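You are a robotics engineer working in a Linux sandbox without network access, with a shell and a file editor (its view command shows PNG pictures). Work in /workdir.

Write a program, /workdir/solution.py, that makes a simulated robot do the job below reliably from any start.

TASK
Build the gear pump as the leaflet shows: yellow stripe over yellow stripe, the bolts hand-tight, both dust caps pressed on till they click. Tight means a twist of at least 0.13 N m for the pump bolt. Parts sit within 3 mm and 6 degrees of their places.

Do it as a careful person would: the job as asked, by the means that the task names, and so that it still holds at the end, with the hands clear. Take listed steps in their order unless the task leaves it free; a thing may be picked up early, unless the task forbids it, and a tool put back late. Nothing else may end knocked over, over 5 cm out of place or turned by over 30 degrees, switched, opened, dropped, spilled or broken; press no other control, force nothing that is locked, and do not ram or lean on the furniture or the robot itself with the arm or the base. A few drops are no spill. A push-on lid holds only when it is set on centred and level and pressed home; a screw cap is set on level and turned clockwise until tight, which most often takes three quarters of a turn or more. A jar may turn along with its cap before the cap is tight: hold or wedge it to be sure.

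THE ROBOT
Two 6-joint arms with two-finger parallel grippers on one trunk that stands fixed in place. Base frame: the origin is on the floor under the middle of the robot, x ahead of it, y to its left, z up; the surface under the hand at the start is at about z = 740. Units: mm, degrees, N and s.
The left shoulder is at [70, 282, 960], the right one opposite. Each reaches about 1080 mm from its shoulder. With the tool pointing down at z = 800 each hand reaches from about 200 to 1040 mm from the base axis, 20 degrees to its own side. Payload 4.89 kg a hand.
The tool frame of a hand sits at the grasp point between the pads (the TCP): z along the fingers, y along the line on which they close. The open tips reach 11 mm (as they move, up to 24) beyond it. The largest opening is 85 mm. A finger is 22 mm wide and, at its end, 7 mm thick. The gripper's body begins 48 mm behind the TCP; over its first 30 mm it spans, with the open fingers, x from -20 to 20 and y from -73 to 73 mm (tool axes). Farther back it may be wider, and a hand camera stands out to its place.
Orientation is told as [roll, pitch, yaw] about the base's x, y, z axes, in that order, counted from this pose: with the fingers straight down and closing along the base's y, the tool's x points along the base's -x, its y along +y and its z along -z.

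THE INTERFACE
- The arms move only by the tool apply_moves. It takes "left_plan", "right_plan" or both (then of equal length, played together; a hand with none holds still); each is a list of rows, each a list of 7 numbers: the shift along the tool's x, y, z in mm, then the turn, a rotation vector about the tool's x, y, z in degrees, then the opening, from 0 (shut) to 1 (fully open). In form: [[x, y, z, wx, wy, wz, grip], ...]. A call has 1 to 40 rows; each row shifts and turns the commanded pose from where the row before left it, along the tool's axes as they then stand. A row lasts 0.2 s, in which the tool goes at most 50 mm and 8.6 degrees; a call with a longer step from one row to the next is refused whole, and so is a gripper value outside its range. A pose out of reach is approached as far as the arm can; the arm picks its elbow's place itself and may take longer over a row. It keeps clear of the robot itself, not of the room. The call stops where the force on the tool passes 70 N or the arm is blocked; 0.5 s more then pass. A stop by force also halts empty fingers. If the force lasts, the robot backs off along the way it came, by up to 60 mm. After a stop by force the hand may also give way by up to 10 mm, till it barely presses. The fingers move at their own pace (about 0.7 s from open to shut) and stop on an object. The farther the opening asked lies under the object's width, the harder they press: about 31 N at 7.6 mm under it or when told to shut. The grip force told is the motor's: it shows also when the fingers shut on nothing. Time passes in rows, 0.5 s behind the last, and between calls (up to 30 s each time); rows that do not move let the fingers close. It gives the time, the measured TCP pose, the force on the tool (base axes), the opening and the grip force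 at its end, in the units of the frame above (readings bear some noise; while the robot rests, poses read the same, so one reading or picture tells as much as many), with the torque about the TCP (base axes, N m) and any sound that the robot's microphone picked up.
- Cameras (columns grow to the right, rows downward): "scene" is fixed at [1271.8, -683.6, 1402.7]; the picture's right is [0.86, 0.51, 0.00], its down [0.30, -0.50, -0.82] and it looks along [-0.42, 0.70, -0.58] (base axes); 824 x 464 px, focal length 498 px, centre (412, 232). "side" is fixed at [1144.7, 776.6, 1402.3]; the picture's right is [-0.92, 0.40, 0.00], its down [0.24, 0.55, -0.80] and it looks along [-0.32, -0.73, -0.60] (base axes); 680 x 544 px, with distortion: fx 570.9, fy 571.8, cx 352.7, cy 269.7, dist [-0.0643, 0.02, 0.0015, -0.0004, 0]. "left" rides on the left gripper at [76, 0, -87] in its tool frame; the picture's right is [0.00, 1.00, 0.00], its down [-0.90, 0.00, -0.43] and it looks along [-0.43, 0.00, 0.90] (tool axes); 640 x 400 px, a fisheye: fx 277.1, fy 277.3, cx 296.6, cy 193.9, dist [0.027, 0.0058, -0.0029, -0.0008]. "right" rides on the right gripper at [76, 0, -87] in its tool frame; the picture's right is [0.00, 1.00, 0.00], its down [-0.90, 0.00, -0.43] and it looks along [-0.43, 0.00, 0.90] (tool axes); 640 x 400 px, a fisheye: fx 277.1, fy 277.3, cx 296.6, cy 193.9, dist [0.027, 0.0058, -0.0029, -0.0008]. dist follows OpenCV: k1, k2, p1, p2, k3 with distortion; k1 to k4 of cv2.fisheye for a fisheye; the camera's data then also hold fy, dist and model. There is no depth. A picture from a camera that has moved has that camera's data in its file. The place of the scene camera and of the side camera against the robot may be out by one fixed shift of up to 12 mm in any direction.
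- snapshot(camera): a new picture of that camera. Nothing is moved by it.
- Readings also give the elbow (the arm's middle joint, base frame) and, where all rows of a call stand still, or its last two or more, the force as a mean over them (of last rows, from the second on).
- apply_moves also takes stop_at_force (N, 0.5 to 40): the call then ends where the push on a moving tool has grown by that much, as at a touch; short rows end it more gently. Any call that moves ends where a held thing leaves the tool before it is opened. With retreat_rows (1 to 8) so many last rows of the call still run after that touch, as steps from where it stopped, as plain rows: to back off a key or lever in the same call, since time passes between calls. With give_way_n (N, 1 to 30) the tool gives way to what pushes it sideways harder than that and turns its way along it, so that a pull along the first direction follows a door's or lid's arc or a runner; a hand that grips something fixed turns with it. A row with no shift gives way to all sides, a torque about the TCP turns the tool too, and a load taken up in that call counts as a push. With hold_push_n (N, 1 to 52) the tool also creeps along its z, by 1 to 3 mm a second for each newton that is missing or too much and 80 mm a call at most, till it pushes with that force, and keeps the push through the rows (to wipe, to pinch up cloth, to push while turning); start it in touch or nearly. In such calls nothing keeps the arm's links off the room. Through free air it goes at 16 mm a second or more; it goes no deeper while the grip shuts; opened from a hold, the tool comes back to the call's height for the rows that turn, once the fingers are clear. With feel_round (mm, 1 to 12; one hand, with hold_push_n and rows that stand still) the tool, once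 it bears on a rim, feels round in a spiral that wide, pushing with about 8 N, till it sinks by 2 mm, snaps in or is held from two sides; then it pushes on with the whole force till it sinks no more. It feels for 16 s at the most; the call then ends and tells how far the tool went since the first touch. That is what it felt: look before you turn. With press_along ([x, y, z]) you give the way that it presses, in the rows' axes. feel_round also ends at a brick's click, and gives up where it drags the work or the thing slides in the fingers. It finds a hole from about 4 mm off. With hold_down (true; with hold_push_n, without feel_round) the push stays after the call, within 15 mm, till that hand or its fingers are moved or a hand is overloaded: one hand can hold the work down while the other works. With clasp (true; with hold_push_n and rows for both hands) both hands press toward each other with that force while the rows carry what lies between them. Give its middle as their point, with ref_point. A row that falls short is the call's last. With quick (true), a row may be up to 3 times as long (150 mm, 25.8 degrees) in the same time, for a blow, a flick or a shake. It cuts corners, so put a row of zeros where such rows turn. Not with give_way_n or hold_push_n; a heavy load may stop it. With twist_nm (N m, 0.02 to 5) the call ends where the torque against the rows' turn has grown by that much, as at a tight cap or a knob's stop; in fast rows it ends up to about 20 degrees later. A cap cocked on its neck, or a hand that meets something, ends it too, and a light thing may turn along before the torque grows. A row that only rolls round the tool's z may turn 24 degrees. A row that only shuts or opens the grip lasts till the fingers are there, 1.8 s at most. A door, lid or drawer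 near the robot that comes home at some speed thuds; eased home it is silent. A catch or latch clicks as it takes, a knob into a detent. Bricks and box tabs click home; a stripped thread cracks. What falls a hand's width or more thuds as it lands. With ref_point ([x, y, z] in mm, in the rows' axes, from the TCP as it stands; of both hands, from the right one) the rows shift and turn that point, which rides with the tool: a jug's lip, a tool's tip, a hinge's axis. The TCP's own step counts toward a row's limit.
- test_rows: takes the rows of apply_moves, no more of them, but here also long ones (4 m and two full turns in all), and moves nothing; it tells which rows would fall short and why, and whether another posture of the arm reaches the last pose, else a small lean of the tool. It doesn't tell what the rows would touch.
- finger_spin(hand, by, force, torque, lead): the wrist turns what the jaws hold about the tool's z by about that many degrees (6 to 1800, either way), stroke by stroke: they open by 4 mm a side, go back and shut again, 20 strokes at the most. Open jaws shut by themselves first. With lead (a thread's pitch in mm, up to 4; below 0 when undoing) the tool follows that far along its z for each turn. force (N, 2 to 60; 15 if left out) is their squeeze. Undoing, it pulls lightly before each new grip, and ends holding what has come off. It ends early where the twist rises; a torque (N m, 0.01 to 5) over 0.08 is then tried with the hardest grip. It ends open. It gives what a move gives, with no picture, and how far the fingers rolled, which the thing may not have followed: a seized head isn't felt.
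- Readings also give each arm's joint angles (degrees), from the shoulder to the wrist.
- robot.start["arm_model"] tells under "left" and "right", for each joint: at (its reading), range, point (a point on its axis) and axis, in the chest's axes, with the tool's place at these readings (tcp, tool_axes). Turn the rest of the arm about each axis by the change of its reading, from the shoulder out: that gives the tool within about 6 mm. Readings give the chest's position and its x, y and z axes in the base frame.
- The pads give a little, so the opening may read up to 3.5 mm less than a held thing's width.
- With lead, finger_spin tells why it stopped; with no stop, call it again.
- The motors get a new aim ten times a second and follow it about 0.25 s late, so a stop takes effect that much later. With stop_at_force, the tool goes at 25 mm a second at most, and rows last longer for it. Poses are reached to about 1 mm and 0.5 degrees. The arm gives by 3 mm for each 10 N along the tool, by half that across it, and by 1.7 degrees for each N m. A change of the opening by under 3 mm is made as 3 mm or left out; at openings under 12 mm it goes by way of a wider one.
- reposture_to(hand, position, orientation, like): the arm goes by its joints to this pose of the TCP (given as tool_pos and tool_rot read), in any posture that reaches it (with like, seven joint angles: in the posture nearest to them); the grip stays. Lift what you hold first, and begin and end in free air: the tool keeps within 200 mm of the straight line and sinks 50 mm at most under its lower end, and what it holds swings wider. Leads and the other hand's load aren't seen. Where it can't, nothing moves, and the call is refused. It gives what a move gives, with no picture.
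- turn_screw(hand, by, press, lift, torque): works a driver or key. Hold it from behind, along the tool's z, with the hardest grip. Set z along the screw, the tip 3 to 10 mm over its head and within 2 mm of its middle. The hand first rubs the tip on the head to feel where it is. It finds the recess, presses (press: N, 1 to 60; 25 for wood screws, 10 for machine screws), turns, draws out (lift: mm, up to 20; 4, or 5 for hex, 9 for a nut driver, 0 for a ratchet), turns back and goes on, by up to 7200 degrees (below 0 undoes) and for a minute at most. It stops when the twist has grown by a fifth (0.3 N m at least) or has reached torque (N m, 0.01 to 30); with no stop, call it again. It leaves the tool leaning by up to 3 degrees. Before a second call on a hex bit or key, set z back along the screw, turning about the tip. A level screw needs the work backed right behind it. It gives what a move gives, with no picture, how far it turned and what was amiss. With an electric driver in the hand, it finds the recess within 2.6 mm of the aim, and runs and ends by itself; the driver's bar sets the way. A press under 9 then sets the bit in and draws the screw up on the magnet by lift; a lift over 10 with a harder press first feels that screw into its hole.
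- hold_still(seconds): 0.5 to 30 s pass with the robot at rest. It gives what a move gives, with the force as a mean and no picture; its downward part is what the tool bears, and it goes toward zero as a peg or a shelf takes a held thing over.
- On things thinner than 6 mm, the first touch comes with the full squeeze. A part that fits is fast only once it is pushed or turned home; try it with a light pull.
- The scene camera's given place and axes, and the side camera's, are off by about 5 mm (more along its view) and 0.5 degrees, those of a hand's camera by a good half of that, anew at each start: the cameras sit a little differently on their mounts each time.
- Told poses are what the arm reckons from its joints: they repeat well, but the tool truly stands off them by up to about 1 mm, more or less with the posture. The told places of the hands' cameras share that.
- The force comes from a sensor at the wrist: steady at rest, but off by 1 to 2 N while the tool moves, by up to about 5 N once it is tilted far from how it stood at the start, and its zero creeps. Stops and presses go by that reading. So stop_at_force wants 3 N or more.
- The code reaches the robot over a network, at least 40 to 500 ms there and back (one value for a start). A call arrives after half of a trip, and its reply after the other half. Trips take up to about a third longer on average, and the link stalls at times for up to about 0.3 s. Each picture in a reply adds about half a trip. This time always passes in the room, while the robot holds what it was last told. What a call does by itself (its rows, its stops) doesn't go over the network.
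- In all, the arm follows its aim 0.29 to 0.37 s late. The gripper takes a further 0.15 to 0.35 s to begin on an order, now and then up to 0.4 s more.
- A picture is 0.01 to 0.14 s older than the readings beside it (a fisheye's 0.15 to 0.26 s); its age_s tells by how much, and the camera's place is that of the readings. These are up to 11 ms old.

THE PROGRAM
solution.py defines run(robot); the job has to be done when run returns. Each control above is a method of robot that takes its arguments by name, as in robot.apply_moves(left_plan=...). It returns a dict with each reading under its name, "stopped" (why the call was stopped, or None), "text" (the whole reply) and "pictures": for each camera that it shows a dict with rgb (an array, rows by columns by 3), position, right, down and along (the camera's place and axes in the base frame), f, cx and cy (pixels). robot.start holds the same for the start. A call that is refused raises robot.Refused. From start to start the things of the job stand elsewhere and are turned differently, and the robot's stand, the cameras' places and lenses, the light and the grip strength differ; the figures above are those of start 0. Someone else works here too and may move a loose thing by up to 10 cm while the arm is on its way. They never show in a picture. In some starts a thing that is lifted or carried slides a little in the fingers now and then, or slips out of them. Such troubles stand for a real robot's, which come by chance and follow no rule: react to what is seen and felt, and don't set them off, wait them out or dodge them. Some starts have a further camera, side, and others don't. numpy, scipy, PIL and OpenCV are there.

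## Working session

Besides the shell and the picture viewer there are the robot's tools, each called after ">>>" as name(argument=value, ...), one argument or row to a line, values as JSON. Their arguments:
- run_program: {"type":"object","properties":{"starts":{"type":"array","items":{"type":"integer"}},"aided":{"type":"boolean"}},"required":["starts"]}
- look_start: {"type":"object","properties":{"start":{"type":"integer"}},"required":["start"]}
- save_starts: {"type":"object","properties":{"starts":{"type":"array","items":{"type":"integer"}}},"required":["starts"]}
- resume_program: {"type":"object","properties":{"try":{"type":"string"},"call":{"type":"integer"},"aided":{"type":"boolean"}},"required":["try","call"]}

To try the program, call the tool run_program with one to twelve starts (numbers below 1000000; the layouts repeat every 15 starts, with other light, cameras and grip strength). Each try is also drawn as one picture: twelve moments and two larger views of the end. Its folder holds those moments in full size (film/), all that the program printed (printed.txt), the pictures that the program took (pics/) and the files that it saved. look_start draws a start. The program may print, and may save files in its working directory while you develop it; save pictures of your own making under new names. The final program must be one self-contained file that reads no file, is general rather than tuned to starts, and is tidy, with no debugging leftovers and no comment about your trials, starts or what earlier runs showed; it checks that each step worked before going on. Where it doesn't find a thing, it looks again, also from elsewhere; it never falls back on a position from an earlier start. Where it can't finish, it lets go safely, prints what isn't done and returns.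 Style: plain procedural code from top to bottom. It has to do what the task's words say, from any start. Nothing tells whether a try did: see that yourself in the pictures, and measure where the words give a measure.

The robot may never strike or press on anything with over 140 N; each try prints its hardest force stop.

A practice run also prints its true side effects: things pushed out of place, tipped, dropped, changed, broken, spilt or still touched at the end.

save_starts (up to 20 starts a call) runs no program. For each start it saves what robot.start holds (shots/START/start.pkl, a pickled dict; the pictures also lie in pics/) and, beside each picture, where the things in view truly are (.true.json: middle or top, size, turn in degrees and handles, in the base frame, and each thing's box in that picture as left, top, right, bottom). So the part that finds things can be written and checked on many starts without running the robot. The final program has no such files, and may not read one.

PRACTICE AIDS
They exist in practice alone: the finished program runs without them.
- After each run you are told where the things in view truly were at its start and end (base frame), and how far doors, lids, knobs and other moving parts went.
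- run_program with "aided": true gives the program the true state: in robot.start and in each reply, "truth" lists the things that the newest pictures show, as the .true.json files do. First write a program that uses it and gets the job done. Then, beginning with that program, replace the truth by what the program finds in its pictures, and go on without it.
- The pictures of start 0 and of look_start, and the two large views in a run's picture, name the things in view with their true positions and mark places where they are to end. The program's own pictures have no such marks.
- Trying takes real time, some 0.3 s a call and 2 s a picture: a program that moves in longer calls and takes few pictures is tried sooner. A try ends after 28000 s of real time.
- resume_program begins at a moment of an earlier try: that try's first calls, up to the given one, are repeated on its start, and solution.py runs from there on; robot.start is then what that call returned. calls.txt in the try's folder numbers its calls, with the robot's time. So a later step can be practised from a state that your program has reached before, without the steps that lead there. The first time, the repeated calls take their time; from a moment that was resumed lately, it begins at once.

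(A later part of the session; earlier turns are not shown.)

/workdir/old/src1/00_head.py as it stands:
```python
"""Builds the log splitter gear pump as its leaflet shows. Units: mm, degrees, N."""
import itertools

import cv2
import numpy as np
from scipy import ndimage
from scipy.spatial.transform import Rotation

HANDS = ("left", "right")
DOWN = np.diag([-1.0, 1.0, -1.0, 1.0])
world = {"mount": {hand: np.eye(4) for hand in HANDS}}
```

View /workdir/view/a.png

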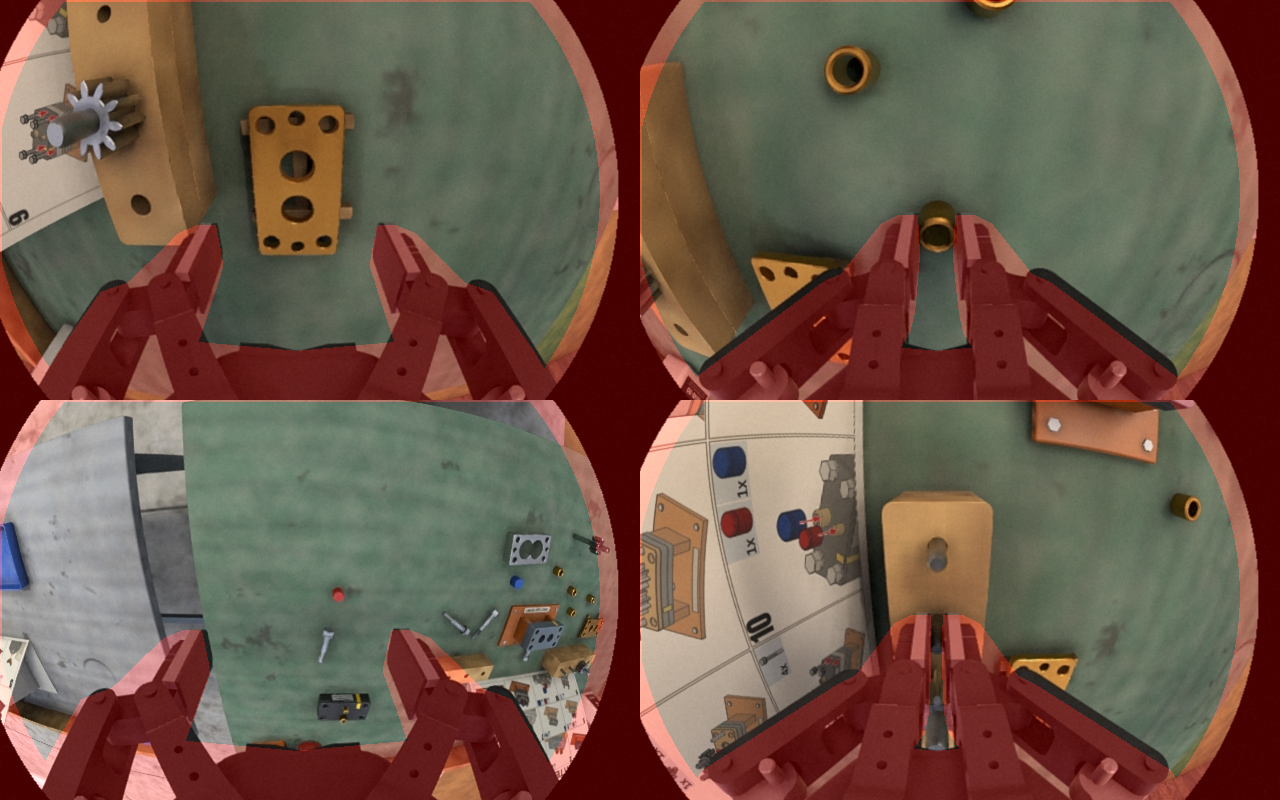

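```bash
cd /workdir && ls -la src tools && cat src/00_head.py src/05_kit.py src/10_geometry.py
```

```text
src:
total 52
drwxr-xr-x  2 agent agent 4096 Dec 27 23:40 .
drwxr-xr-x 11 agent agent 4096 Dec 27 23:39 ..
-rw-r--r--  1 agent agent  638 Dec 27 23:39 00_head.py
-rw-r--r--  1 agent agent 3689 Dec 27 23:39 05_kit.py
-rw-r--r--  1 agent agent 5536 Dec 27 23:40 10_geometry.py
-rw-r--r--  1 agent agent 7525 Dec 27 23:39 15_arm.py
-rw-r--r--  1 agent agent 8771 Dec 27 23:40 30_camera.py
-rw-r--r--  1 agent agent 4633 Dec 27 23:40 35_finding.py

tools:
total 72
drwxr-xr-x  2 agent agent 4096 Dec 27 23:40 .
drwxr-xr-x 11 agent agent 4096 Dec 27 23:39 ..
-rw-r--r--  1 agent agent  176 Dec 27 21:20 cal0.npy
-rw-r--r--  1 agent agent 1727 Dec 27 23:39 dev.py
-rw-r--r--  1 agent agent 3689 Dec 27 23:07 exp_common.py
-rw-r--r--  1 agent agent 3004 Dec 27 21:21 geo.py
-rw-r--r--  1 agent agent 2677 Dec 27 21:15 lib0.py
-rw-r--r--  1 agent agent 1932 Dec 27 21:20 meas1.py
-rw-r--r--  1 agent agent  862 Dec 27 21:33 meas2.py
-rw-r--r--  1 agent agent 1817 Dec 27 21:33 meas3.py
-rw-r--r--  1 agent agent 1397 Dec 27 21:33 meas4.py
-rw-r--r--  1 agent agent   92 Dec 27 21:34 mkexp.sh
-rw-r--r--  1 agent agent  256 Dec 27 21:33 mount0.npy
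-rw-r--r--  1 agent agent 1046 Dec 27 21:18 sheet.py
-rw-r--r--  1 agent agent  841 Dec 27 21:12 summ.py
-rw-r--r--  1 agent agent  593 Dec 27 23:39 t1.py
-rw-r--r--  1 agent agent 1771 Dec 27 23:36 t2.py
-rw-r--r--  1 agent agent  352 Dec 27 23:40 t3.py
"""Builds the gear pump as its leaflet shows. Units: mm, degrees, N.

The hands' cameras map the bench and are calibrated on the pump's base. Each part is then
looked at closely, gripped, set down and gripped anew where reach asks for it, worked into
its place under a light push, and checked by touch.
"""
import itertools

import cv2
import numpy as np
from scipy import ndimage
from scipy.spatial.transform import Rotation

BENCH = 740.0
SIDE = {"left": 1, "right": -1}
DOWN = np.diag([-1.0, 1.0, -1.0, 1.0])
UP = np.array([0.0, 0.0, 1.0])

world = {}


class Trouble(Exception):
    """Something that another attempt may get over."""


# ---------------------------------------------------------------- the kit

# Logarithms of red over green, blue over green and brightness, each relative to the bench mat.
COLOURS = {"mat": (0, 0, 0), "orange": (0.61, -0.2, 0), "slate": (0.08, 0.23, 0.2), "wood": (0.38, -0.2, 0.2),
           "bronze": (0.5, -0.62, 0.1), "steel": (0.16, 0.15, 0.5), "grey": (0.14, 0.17, 0.1),
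           "black": (0.16, 0.15, -0.4), "paper": (0.22, 0.04, 0.3), "yellow": (0.33, -0.8, 0.4),
           "red": (1.15, 0.06, 0), "blue": (-0.24, 0.72, 0)}


def slab(colour, size_x, size_y, low, high, corner=4.0, at=(0, 0), edged=True):
    """A box with rounded upright edges; edged says that its outline shows well in pictures."""
    return {"colour": colour, "middle": np.array([*at, (low + high) / 2]), "corner": corner, "edged": edged,
            "half": np.array([size_x, size_y, high - low]) / 2}


def rod(colour, diameter, low, high, at=(0, 0), edged=True):
    return slab(colour, diameter, diameter, low, high, diameter / 2, at, edged)


def pair(x, radius):
    return [(-x, 0, radius), (x, 0, radius)]


BORE_X, DOWEL_X, PORT_Y = 15.5, 46.0, 15.0
BOLT_PLACES = [(-42, -19), (42, 19), (42, -19), (-42, 19)]
BOLT_HOLES = [(x, y, 5.6) for x, y in BOLT_PLACES]
STRIPE_X = -27.5

# Each shape stands on z = 0 as in the finished pump; the holes go through its first piece.
PIECES = {
    "leaflet": [slab("paper", 420, 305, 0, 3, 1)],
    "leaflet foot": [slab(None, 420, 190, 0, 6, 1, (0, 85)), slab(None, 420, 70, 0, 140, 1, (0, 125))],
    "base": [slab("slate", 108, 58, 42, 62), slab("orange", 170, 100, 0, 6, 2, edged=False),
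             slab(None, 14, 58, 6, 42, 1, (-46, 0), False), slab(None, 14, 58, 6, 42, 1, (46, 0), False)],
    "tall rack": [slab("wood", 190, 50, 0, 60)],
    "low rack": [slab("wood", 180, 40, 0, 45)],
    "plate stand": [slab(None, 96, 72, 0, 8.5)],
    "wear plate": [slab("bronze", 108, 58, 0, 8)],
    "housing": [slab("steel", 108, 58, 0, 22)],
    "cover": [slab("black", 108, 58, 0, 28), slab("yellow", 8, 17, 27, 28.2, 0.5, (STRIPE_X, -20.5)),
              rod(None, 15.5, 28, 42, (0, PORT_Y)), rod(None, 10.5, 28, 42, (0, -PORT_Y))],
    "drive gear": [rod("grey", 12, 0, 100), rod("grey", 36, 56, 78, edged=False)],
    "idler gear": [rod("grey", 12, 0, 62), rod("grey", 36, 18, 40, edged=False)],
    "dowel": [rod("grey", 8, 0, 50)],
    "bushing": [rod("bronze", 20, 0, 20)],
    "bolt": [rod("steel", 10, 21, 65), rod("grey", 9, 0, 21), rod("steel", 20, 65, 67), rod("steel", 17, 67, 76)],
    "red cap": [rod("red", 18, 0, 18)],
    "blue cap": [rod("blue", 23, 0, 18)],
}
HOLES = {
    "base": pair(BORE_X, 10.3) + pair(DOWEL_X, 4.2) + BOLT_HOLES,
    "wear plate": pair(BORE_X, 10.7) + pair(DOWEL_X, 4.4) + BOLT_HOLES,
    "housing": pair(BORE_X, 18.7) + pair(DOWEL_X, 4.4) + BOLT_HOLES,
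    "cover": BOLT_HOLES,
    "bushing": [(0, 0, 6.2)],
}
PLATES = ("wear plate", "housing", "cover")
COUNTS = {"wear plate": 1, "housing": 1, "cover": 1, "idler gear": 1, "drive gear": 1, "dowel": 2,
          "bushing": 4, "red cap": 1, "blue cap": 1, "bolt": 4}

# The leaflet's steps: the part, and where its foot belongs in the frame of the base.
STEPS = ([("bushing", (x, 0, 50)) for x in (-BORE_X, BORE_X)]
         + [("dowel", (x, 0, 50)) for x in (-DOWEL_X, DOWEL_X)]
         + [("wear plate", (0, 0, 62)), ("idler gear", (BORE_X, 0, 52)), ("drive gear", (-BORE_X, 0, 14)),
            ("housing", (0, 0, 70))]
         + [("bushing", (x, 0, 92)) for x in (-BORE_X, BORE_X)]
         + [("cover", (0, 0, 92.7))]
         + [("bolt", (x, y, 62)) for x, y in BOLT_PLACES]
         + [("red cap", (0, -PORT_Y, 122)), ("blue cap", (0, PORT_Y, 122))])


# ---------------------------------------------------------------- poses and solids

def frame(position=(0, 0, 0), turn=(0, 0, 0)):
    """A 4 x 4 pose from a position and a rotation vector."""
    pose = np.eye(4)
    pose[:3, :3] = cv2.Rodrigues(np.radians(np.array(turn, float)))[0]
    pose[:3, 3] = position
    return pose


def flat(x, y, z, yaw=0.0):
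    return frame((x, y, z), (0, 0, yaw))


def pointing(yaw, tilt):
    """The tool pointing down, its fingers swung by tilt away from its camera's side."""
    return flat(0, 0, 0, yaw) @ frame(turn=(0, -tilt, 0)) @ DOWN


def inverse(pose):
    return np.linalg.inv(pose)


def carry(pose, points):
    return np.asarray(points, float) @ pose[:3, :3].T + pose[:3, 3]


def shifted(pose, shift):
    moved = pose.copy()
    moved[..., :3, 3] += shift
    return moved


def raised(pose, height):
    return shifted(pose, (0, 0, height))


def turned(pose, turn, about):
    """The pose after a turn, given in the base's axes, about a point."""
    return frame(about, turn) @ shifted(pose, -np.asarray(about))


def turn_of(pose):
    return np.degrees(Rotation.from_matrix(pose[..., :3, :3]).as_rotvec())


def yaw_of(pose):
    return np.degrees(np.arctan2(pose[1, 0], pose[0, 0]))


def length(vector):
    return np.sqrt(np.einsum("...i,...i", vector, vector))


def unit(vector):
    return vector / (length(vector)[..., None] + 1e-12)


def ring(radius, count, start=0.0):
    angles = np.radians(start + np.arange(count) * 360 / count)
    return radius * np.stack([np.cos(angles), np.sin(angles), 0 * angles], 1)


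def gap(a, b):
    """Distance and angle between two poses."""
    return length(a[..., :3, 3] - b[..., :3, 3]), length(turn_of(inverse(a) @ b))


def between(a, b, step):
    """Poses along the straight way from a to b, without a and with b."""
    distance, angle = gap(a, b)
    count = int(max(1, np.ceil(distance / step), np.ceil(angle / 7)))
    turn, shift = turn_of(inverse(a) @ b), b[:3, 3] - a[:3, 3]
    return [shifted(a @ frame(turn=turn * share), shift * share) for share in np.arange(1, count + 1) / count]


def make_thing(kind, pose, pieces=None):
    pieces = pieces or PIECES[kind]
    low = np.min([piece["middle"] - piece["half"] for piece in pieces], 0)
    high = np.max([piece["middle"] + piece["half"] for piece in pieces], 0)
    return {"kind": kind, "pose": pose, "pieces": pieces, "fitted": False, "middle": (low + high) / 2,
            "corners": np.array(list(itertools.product(*zip(low, high))))}


def middle_of(thing):
    return carry(thing["pose"], thing["middle"])


def height_of(kind):
    return max(piece["middle"][2] + piece["half"][2] for piece in PIECES[kind])


def others(*things):
    return [thing for thing in world["things"] if not any(thing is one for one in things)]


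def piece_distance(piece, points):
    over = abs(points - piece["middle"]) - piece["half"]
    x, y, z = over[..., 0] + piece["corner"], over[..., 1] + piece["corner"], over[..., 2]
    side = np.hypot(np.maximum(x, 0), np.maximum(y, 0)) + np.minimum(np.maximum(x, y), 0) - piece["corner"]
    return np.hypot(np.maximum(side, 0), np.maximum(z, 0)) + np.minimum(np.maximum(side, z), 0)


def distance_to(things, points, far=90.0):
    """Each point's distance to the nearest of these things, below 0 inside."""
    nearest = np.full(points.shape[:-1], far)
    for thing in things:
        corners = carry(thing["pose"], thing["corners"])
        near = np.ones(nearest.shape, bool)
        for axis, (low, high) in enumerate(zip(corners.min(0) - far, corners.max(0) + far)):
            near &= (points[..., axis] > low) & (points[..., axis] < high)
        if near.any():
            local = carry(inverse(thing["pose"]), points[near])
            nearest[near] = np.min([nearest[near]] + [piece_distance(piece, local) for piece in thing["pieces"]], 0)
    return nearest


def rim_of(piece, spacing):
    """Points round a piece at the height of its middle, with the way outward at each."""
    corner, (x, y) = piece["corner"], piece["half"][:2] - piece["corner"]
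    points, outward = [], []
    for quarter, centre in enumerate(np.array([(x, y, 0), (-x, y, 0), (-x, -y, 0), (x, -y, 0)])):
        count = int(np.ceil(2.5 * corner / spacing))
        ways = ring(1, 4 * count, 45 / count)[quarter * count:(quarter + 1) * count]
        side, reach = ring(1, 4)[quarter], (y, x)[quarter % 2]
        steps = int(np.ceil(2 * reach / spacing))
        back = (np.arange(steps)[:, None] + 0.5) * 2 * reach / max(steps, 1) * np.cross(side, UP)
        points += [centre + corner * side + back, centre + corner * ways]
        outward += [np.tile(side, (len(back), 1)), ways]
    return piece["middle"] + np.vstack(points), np.vstack(outward)


def skin_of(kind):
    """Points on a part's sides, in its own frame."""
    rims = [(piece, rim_of(piece, 14)[0]) for piece in PIECES[kind]]
    return np.vstack([rim + share * piece["half"][2] * UP for piece, rim in rims
                      for share in np.linspace(-1, 1, 2 + int(piece["half"][2] / 8))])


def resting(kind, way):
    """How a thing rests on a level surface at z = 0."""
    if kind == "leaflet":
        return frame((0, 76, 136), (60, 0, 0))
    if way == "lying" and kind == "bolt":
        return frame((-38, 0, 4.6), (0, 85.2, 0))
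    if way == "lying":
        return frame((-height_of(kind) / 2, 0, max(piece["half"][0] for piece in PIECES[kind])), (0, 90, 0))
    return frame((0, 0, height_of(kind)), (180, 0, 0)) if way == "upside down" else np.eye(4)
```

```bash
cd /workdir && cat src/15_arm.py src/30_camera.py
```

```text
# ---------------------------------------------------------------- the arms

UPPER_ARM, FOREARM, WRIST_ASIDE, WRIST_AHEAD, HAND_LENGTH = 425.0, 392.0, 134.0, 100.0, 242.0
JOINT_RANGES = np.array([(-120, 120), (-60, 108), (9, 160), (-20, 250), (18, 162), (-172, 172)], float)


def shoulder_of(hand):
    return np.array([60.0, 420.0 * SIDE[hand], 960.0])


def joints_for(hand, poses):
    """The six joint angles for each tool pose; not finite where the arm cannot take it."""
    side, x, z = SIDE[hand], poses[..., :3, 0], poses[..., :3, 2]
    hub = poses[..., :3, 3] - HAND_LENGTH * z - shoulder_of(hand)
    with np.errstate(invalid="ignore"):
        heading = np.arctan2(hub[..., 1], hub[..., 0]) + side * np.arcsin(WRIST_ASIDE / length(hub[..., :2]))
        ahead = np.stack([np.cos(heading), np.sin(heading), 0 * heading], -1)
        left = np.cross(UP, ahead)
        link = unit(np.cross(z, left))
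        wrist = hub - WRIST_AHEAD * link
        out, up = (wrist * ahead).sum(-1), wrist[..., 2]
        elbow = np.arccos((out ** 2 + up ** 2 - UPPER_ARM ** 2 - FOREARM ** 2) / (2 * UPPER_ARM * FOREARM))
        lift = np.arctan2(out, up) - np.arctan2(FOREARM * np.sin(elbow), UPPER_ARM + FOREARM * np.cos(elbow))
        pitch = lift + elbow + np.arctan2(link[..., 2], (link * ahead).sum(-1))
        swing = np.pi / 2 + side * np.arctan2((z * left).sum(-1), (z * np.cross(left, link)).sum(-1))
        roll = side * np.arctan2((np.cross(link, x) * z).sum(-1), -(link * x).sum(-1))
        joints = np.degrees(np.stack([-side * heading, lift, elbow, pitch, swing, roll], -1))
    return joints


def links_of(hand, joints):
    """The tool poses for these joint angles, and balls (x, y, z, radius) that enclose the arm."""
    side, angles = SIDE[hand], np.radians(joints)[..., None]
    heading, lift, elbow, pitch, swing, roll = np.moveaxis(angles, -2, 0)
    ahead = np.concatenate([np.cos(heading), -side * np.sin(heading), 0 * heading], -1)
    left = np.cross(UP, ahead)
    inward = -side * left
    bend = shoulder_of(hand) + UPPER_ARM * (ahead * np.sin(lift) + UP * np.cos(lift))
    wrist = bend + FOREARM * (ahead * np.sin(lift + elbow) + UP * np.cos(lift + elbow))
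    link = ahead * np.cos(lift + elbow - pitch) - UP * np.sin(lift + elbow - pitch)
    hub = wrist + WRIST_ASIDE * inward + WRIST_AHEAD * link
    z = np.cross(left, link) * np.sin(swing) + inward * np.cos(swing)
    x = side * np.cross(z, link) * np.sin(roll) - link * np.cos(roll)
    poses = np.zeros(z.shape[:-1] + (4, 4))
    poses[..., :3, :], poses[..., 3, 3] = np.stack([x, np.cross(z, x), z, hub + HAND_LENGTH * z], -1), 1
    tubes = [(shoulder_of(hand) + 138 * inward, bend + 138 * inward, 58, 9), (bend + 30 * inward, bend + 145 * inward, 62, 3),
             (bend + 7 * inward, wrist + 7 * inward, 48, 10), (wrist, wrist + 150 * inward, 50, 4),
             (hub - 125 * link, hub + 15 * link, 50, 4), (hub - 20 * z, hub + 100 * z, 48, 4)]
    balls = [np.concatenate([a + (b - a) * share, radius + 0 * heading], -1)
             for a, b, radius, count in tubes for share in np.linspace(0, 1, count)]
    return poses, np.stack(balls, -2)


def tip_reach(width):
    """How far the fingertips stand beyond the TCP at this opening."""
    return float(np.interp(width, (0, 10, 21, 34, 47, 59, 72, 85), (24, 24.4, 24.1, 23.1, 21.6, 19.4, 15.9, 10.7)))


def finger_balls(width):
    """The finger on the +y side as balls in the tool's frame: the pad, and the links behind it."""
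    y, z = width / 2, tip_reach(width)
    crank = np.interp(width, (0, 58, 85), (56, 62, 62)), np.interp(width, (0, 85), (-64, -88))
    pad = [(x, y + out, z - back, 0) for x in (-11, 0, 11)
           for out, back in ((0, 0), (7, 0), (0, 9), (14, 7), (0, 18), (15, 18), (0, 28), (17, 28), (0, 37))]
    links = [ball for x in (-1, 1) for ball in (
        (7 * x, y + 17, z - 40, 6.5), (9 * x, y + 25.5, z - 51, 7), (14 * x, y + 7.5, z - 44.5, 6),
        (9 * x, (y + 25.5 + crank[0]) / 2, (z - 51 + crank[1]) / 2, 8), (9 * x, *crank, 9))]
    return np.array(pad, float), np.array(links)


def hand_balls(width):
    finger = np.vstack(finger_balls(width))
    body = [(x, y, -60, 12) for x in (-8, 8) for y in (-25, 0, 25)]
    body += [(0, 0, -105, 42), (-41, 0, -100, 26), (48, 0, -108, 20), (72, 0, -96, 24), (90, 0, -96, 24)]
    return np.vstack([finger, finger * (1, -1, 1, 1), body])


def within_ranges(joints):
    return ((joints > JOINT_RANGES[:, 0]) & (joints < JOINT_RANGES[:, 1])).all(-1)


def room_at(hand, joints, balls, things):
    """For each row of joint angles, the least distance of the arm and these tool balls to the things and the bench."""
    poses, arm = links_of(hand, joints)
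    centres = np.concatenate([arm[..., :3], balls[:, :3] @ poses[:, :3, :3].swapaxes(1, 2) + poses[:, None, :3, 3]], 1)
    radii = np.concatenate([arm[0, :, 3], balls[:, 3]])
    return (distance_to(things, centres) - radii).min(1), (centres[..., 2] - radii).min(1) - BENCH


def strain(hand, poses, width, things):
    """How awkward each tool pose is, by its nearness to things and to the joints' ends; infinite where it cannot be."""
    joints = joints_for(hand, poses)
    cost, able = np.full(len(poses), np.inf), within_ranges(joints)
    if able.any():
        joints = joints[able]
        room, over_bench = room_at(hand, joints, hand_balls(width), things)
        awkward = 6 / (np.maximum(room, 0) + 1) ** 1.3 + (14 / joints[:, 2]) ** 2 + 0.3 * (joints[:, 5] / 172) ** 4
        cost[able] = np.where((room > 0.4) & (over_bench > 0.4), awkward, np.inf)
    return cost


def chain(stops):
    """Joint angles in small steps through these stops."""
    pace = np.array([0.7, 0.7, 1.0, 2.0, 2.0, 4.0])
    legs = [np.linspace(a, b, 2 + int((abs(b - a) / pace).sum()))[1:] for a, b in zip(stops, stops[1:])]
    return np.vstack([stops[0]] + legs)


def find_route(hand, start, goal, balls, things):
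    """Tool poses from start to goal that keep clear of everything, or None."""
    first, last = joints_for(hand, np.array([start, goal]))
    if not np.isfinite([first, last]).all():
        return None
    end_room = np.minimum(*room_at(hand, np.array([first, last]), balls, things))
    lift, fold = np.array([0, -1, 0, -1, 0, 0]), np.array([0, -0.8, 1, 0.2, 0, 0])
    lifts = sorted(itertools.product((0, 3, 6, 10, 15, 22), repeat=2), key=sum)
    detours = [[first + a * lift, last + b * lift] for a, b in lifts]
    chance = np.random.default_rng(0)
    for _ in range(120):
        a, b, c = chance.uniform(0, (12, 12, 30))
        halfway = first + chance.uniform() * (last - first) + c * lift + chance.normal(0, 20) * fold
        halfway += chance.normal(0, (12, 0, 0, 10, 10, 30))
        detours.append([first + a * lift + chance.uniform(0, 12) * fold, halfway, last + b * lift + chance.uniform(0, 12) * fold])
    for wanted, detour in itertools.product((22, 8), detours):
        joints = chain([first, *detour, last])
        ends = np.array([first, last])
        if ((joints < np.minimum(JOINT_RANGES[:, 0], ends.min(0))) | (joints > np.maximum(JOINT_RANGES[:, 1], ends.max(0)))).any():
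            continue
        poses = links_of(hand, joints)[0]
        gone = np.r_[0, np.cumsum(length(np.diff(poses[:, :3, 3], axis=0)))]
        need = np.minimum(*(room - 1.5 + 0.25 * np.maximum(way - 50, 0) for room, way in zip(end_room, (gone, gone[-1] - gone))))
        if (np.minimum(*room_at(hand, joints, balls, things)) > np.minimum(need, wanted)).all():
            return poses
    return None


# ---------------------------------------------------------------- pictures

def make_view(hand, picture, tool, width):
    """A picture of a hand's camera, with the fingers masked and its colours taken relative to the bench mat."""
    told = np.eye(4)
    told[:3] = np.array([picture[key] for key in ("right", "down", "along", "position")], float).T
    rgb = cv2.GaussianBlur(picture["rgb"].astype(np.float32), (0, 0), 0.6)
    view = {"hand": hand, "told": told, "dist": [float(k) for k in picture["dist"]],
            "focal": np.array([picture["f"], picture["fy"]]), "centre": np.array([picture["cx"], picture["cy"]])}
    rows, columns = np.indices(rgb.shape[:2])
    free = (np.hypot(columns - picture["cx"], rows - picture["cy"]) < 1.1 * picture["f"]).astype(np.uint8)
    pad, links = finger_balls(width)
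    links = (links[:, None, :3] + links[:, None, 3:] * np.vstack([np.eye(3), -np.eye(3)])).reshape(-1, 3)
    palm = np.array([(x, y, z) for x in (-20, 20) for y in (0, 38) for z in (-52, -90)])
    for mirror in ((1, 1, 1), (1, -1, 1)):
        for points in (np.vstack([pad[:, :3], links[links[:, 2] > tip_reach(width) - 46]]), np.vstack([links, palm[palm[:, 1] > 0]]), palm):
            hull = cv2.convexHull(project(view, carry(tool, points * mirror)).astype(np.int32))
            cv2.fillConvexPoly(free, hull, 0)
    view["free"] = cv2.erode(free, np.ones((5, 5), np.uint8), borderValue=0)
    logs = np.log(rgb + 6)
    red, blue = logs[..., 0] - logs[..., 1], logs[..., 2] - logs[..., 1]
    green = (free > 0) & (red < -0.08) & (blue > red - 0.15) & (blue < 0.12)
    view["rgb"] = rgb / np.median(rgb[green] if green.sum() > 500 else rgb[free > 0], axis=0)
    return view


def camera_pose(view):
    return view["told"] @ view.get("mount", world["mount"][view["hand"]])


def eye_of(view):
    return camera_pose(view)[:3, 3]


def project(view, points):
    pose = camera_pose(view).astype(points.dtype)
    local = (points - pose[:3, 3]) @ pose[:3, :3]
    radius = np.hypot(local[..., 0], local[..., 1]) + 1e-9
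    angle = np.arctan2(radius, local[..., 2])
    a2, k = np.minimum(angle, 1.5) ** 2, view["dist"]
    bent = angle * (1 + a2 * (k[0] + a2 * (k[1] + a2 * (k[2] + a2 * k[3]))))
    return view["centre"] + view["focal"] * local[..., :2] * (bent / radius)[..., None]


def sample(image, pixels):
    """The picture's values at an array of pixel places."""
    places = pixels.astype(np.float32).reshape(-1, pixels.shape[-2], 2)
    values = cv2.remap(image, places[..., 0], places[..., 1], cv2.INTER_LINEAR)
    return values.reshape(pixels.shape[:-1] + image.shape[2:])


def likeness(rgb, colour):
    """From 0 to 1, how like a colour of the kit these values are."""
    logs = np.log(rgb + 0.03)
    red, blue, bright = COLOURS[colour]
    tint = (logs[..., 0] - logs[..., 1] - red) ** 2 + (logs[..., 2] - logs[..., 1] - blue) ** 2
    shade = (logs[..., 0] + logs[..., 1] + logs[..., 2]) / 3 - bright
    return np.exp(-0.5 * (tint / (0.06 + 0.17 * (red ** 2 + blue ** 2) ** 0.5) ** 2 + (shade / 0.5) ** 2))


# ---------------------------------------------------------------- fitting outlines

def outline_of(thing, pose, eye, screens):
    """The thing's edges that show from the eye, in its own frame: points and their tangents."""
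    local = carry(inverse(pose), eye)
    points, tangents = [], []
    for piece in thing["pieces"]:
        if not piece["edged"]:
            continue
        rim, outward = rim_of(piece, np.clip(piece["half"].max() / 12, 3.5, 15))
        facing = (unit(local - rim) * outward).sum(1) > 0.15
        for end in (1, -1):
            edge = rim + end * piece["half"][2] * UP
            shows = facing | (end * (local[2] - edge[0, 2]) > 0)
            shows &= (distance_to([dict(thing, pose=np.eye(4))], edge + 0.4 * (outward + end * UP)) > 0.2) | (piece["half"][2] < 1)
            points.append(edge[shows])
            tangents.append(np.cross(UP, outward)[shows])
        if piece["corner"] == piece["half"][0]:
            way = (local - piece["middle"]) * (1, 1, 0)
            sine = min(piece["corner"] / length(way), 1.0)
            along = np.arange(2 - piece["half"][2], piece["half"][2] - 1, 3)[:, None] * UP
            for side in (1, -1):
                graze = sine * unit(way) + side * np.sqrt(1 - sine ** 2) * np.cross(UP, unit(way))
                points.append(piece["middle"] + piece["corner"] * graze + along)
                tangents.append(np.tile(UP, (len(along), 1)))
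    body = thing["pieces"][0]
    face = body["middle"][2] + np.sign(local[2] - body["middle"][2]) * body["half"][2]
    for x, y, radius in HOLES.get(thing["kind"], []):
        ways = ring(1, int(np.clip(3 * radius, 16, 36)))
        edge = (x, y, face) + radius * ways
        shows = np.all([np.hypot(edge[:, 0] - a, edge[:, 1] - b) > r - 0.1 for a, b, r in HOLES[thing["kind"]]], 0)
        points.append(edge[shows])
        tangents.append(np.cross(UP, ways)[shows])
    points, tangents = np.vstack(points), np.vstack(tangents)
    placed = carry(pose, points)
    rays = placed[:, None] + unit(eye - placed)[:, None] * np.r_[1.5, 3:60:2.0, 60:120:6.0][:, None]
    shows = distance_to([dict(thing, pose=pose)] + screens, rays, 5.0).min(1) > -0.3
    return points[shows], tangents[shows]


def find_edges(view, pose, outline, span):
    """For each outline point the nearest strong edge across it: place, normal, weight, and whether it is in view."""
    points = carry(pose, outline[0])
    pixels = project(view, points)
    normal = unit(project(view, points + 0.1 * outline[1] @ pose[:3, :3].T) - pixels)[:, ::-1] * (1, -1)
    offsets = np.arange(-span - 1, span + 1.01, 0.5)
    probes = pixels[:, None] + offsets[None, :, None] * normal[:, None]
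    slope = sample(view["rgb"], probes - 0.6 * normal[:, None]) - sample(view["rgb"], probes + 0.6 * normal[:, None])
    fall = length(slope) + 3 * slope.std(2)
    peak = (fall[:, 1:-1] >= fall[:, :-2]) & (fall[:, 1:-1] >= fall[:, 2:])
    best = 1 + np.argmax(peak * np.sqrt(fall[:, 1:-1]) * np.exp(-0.5 * (offsets[1:-1] / span) ** 2), 1)
    each = np.arange(len(best))
    before, top, after = fall[each, best - 1], fall[each, best], fall[each, best + 1]
    offset = offsets[best] + 0.25 * np.clip((before - after) / np.minimum(before - 2 * top + after, -1e-6), -1, 1)
    seen = sample(view["free"], np.stack([pixels, pixels + offset[:, None] * normal], 1)).min(1) > 0
    weight = seen * peak[each, best - 1] * np.clip((top - 0.04) / 0.15, 0, 1)
    return pixels + offset[:, None] * normal, normal, weight, seen


def fit_edges(thing, scene, spread, spans, screens=()):
    """Fits the numbers that scene(numbers) turns into pairs of a view and the thing's pose.

    Gives the numbers and the share of the visible outline that lies on an edge."""
    spread = np.array(spread, float)
    x = np.zeros(len(spread))
    for span in spans:
        pairs = scene(x * spread)
        outlines = [outline_of(thing, pose, eye_of(view), list(screens)) for view, pose in pairs]
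        used = [i for i, outline in enumerate(outlines) if len(outline[0])]
        if not used:
            return x * spread, 0.0
        edges = {i: find_edges(*pairs[i], outlines[i], span) for i in used}
        weight, seen = (np.concatenate([edges[i][column] for i in used]) for column in (2, 3))

        def misses(numbers):
            moved = scene(numbers * spread)
            return np.concatenate([((project(moved[i][0], carry(moved[i][1], outlines[i][0])) - edges[i][0]) * edges[i][1]).sum(1)
                                   for i in used])

        miss = misses(x)
        slopes = np.stack([(misses(x + 0.01 * step) - miss) / 0.01 for step in np.eye(len(x))], 1)
        change = np.zeros(len(x))
        for _ in range(8):
            trust = weight / (1 + ((miss + slopes @ change) / (0.3 * span)) ** 2)
            change = -np.linalg.solve(slopes.T @ (trust[:, None] * slopes) + 2 * np.eye(len(x)), slopes.T @ (trust * miss) + 2 * x)
        x = x + change
    on_edge = (weight > 0.3) & (abs(miss + slopes @ change) < 1.2)
    return x * spread, on_edge.sum() / max(seen.sum(), 0.3 * len(seen), 12)


def fit_resting(thing, views, spread=3.0, lift=0.01, spans=(5, 3, 2, 1.5)):
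    """The pose of a thing at rest that suits these views best, and how well it does."""
    middle, axis = middle_of(thing), thing["pose"][:3, 2]
    across = np.cross(UP, axis)

    def pose_for(numbers):
        return shifted(turned(thing["pose"], numbers[3] * UP + numbers[4] * across, middle), numbers[:3])

    numbers, share = fit_edges(thing, lambda numbers: [(view, pose_for(numbers)) for view in views],
                               (spread, spread, lift, spread, lift), spans, others(thing))
    return pose_for(numbers), share
```

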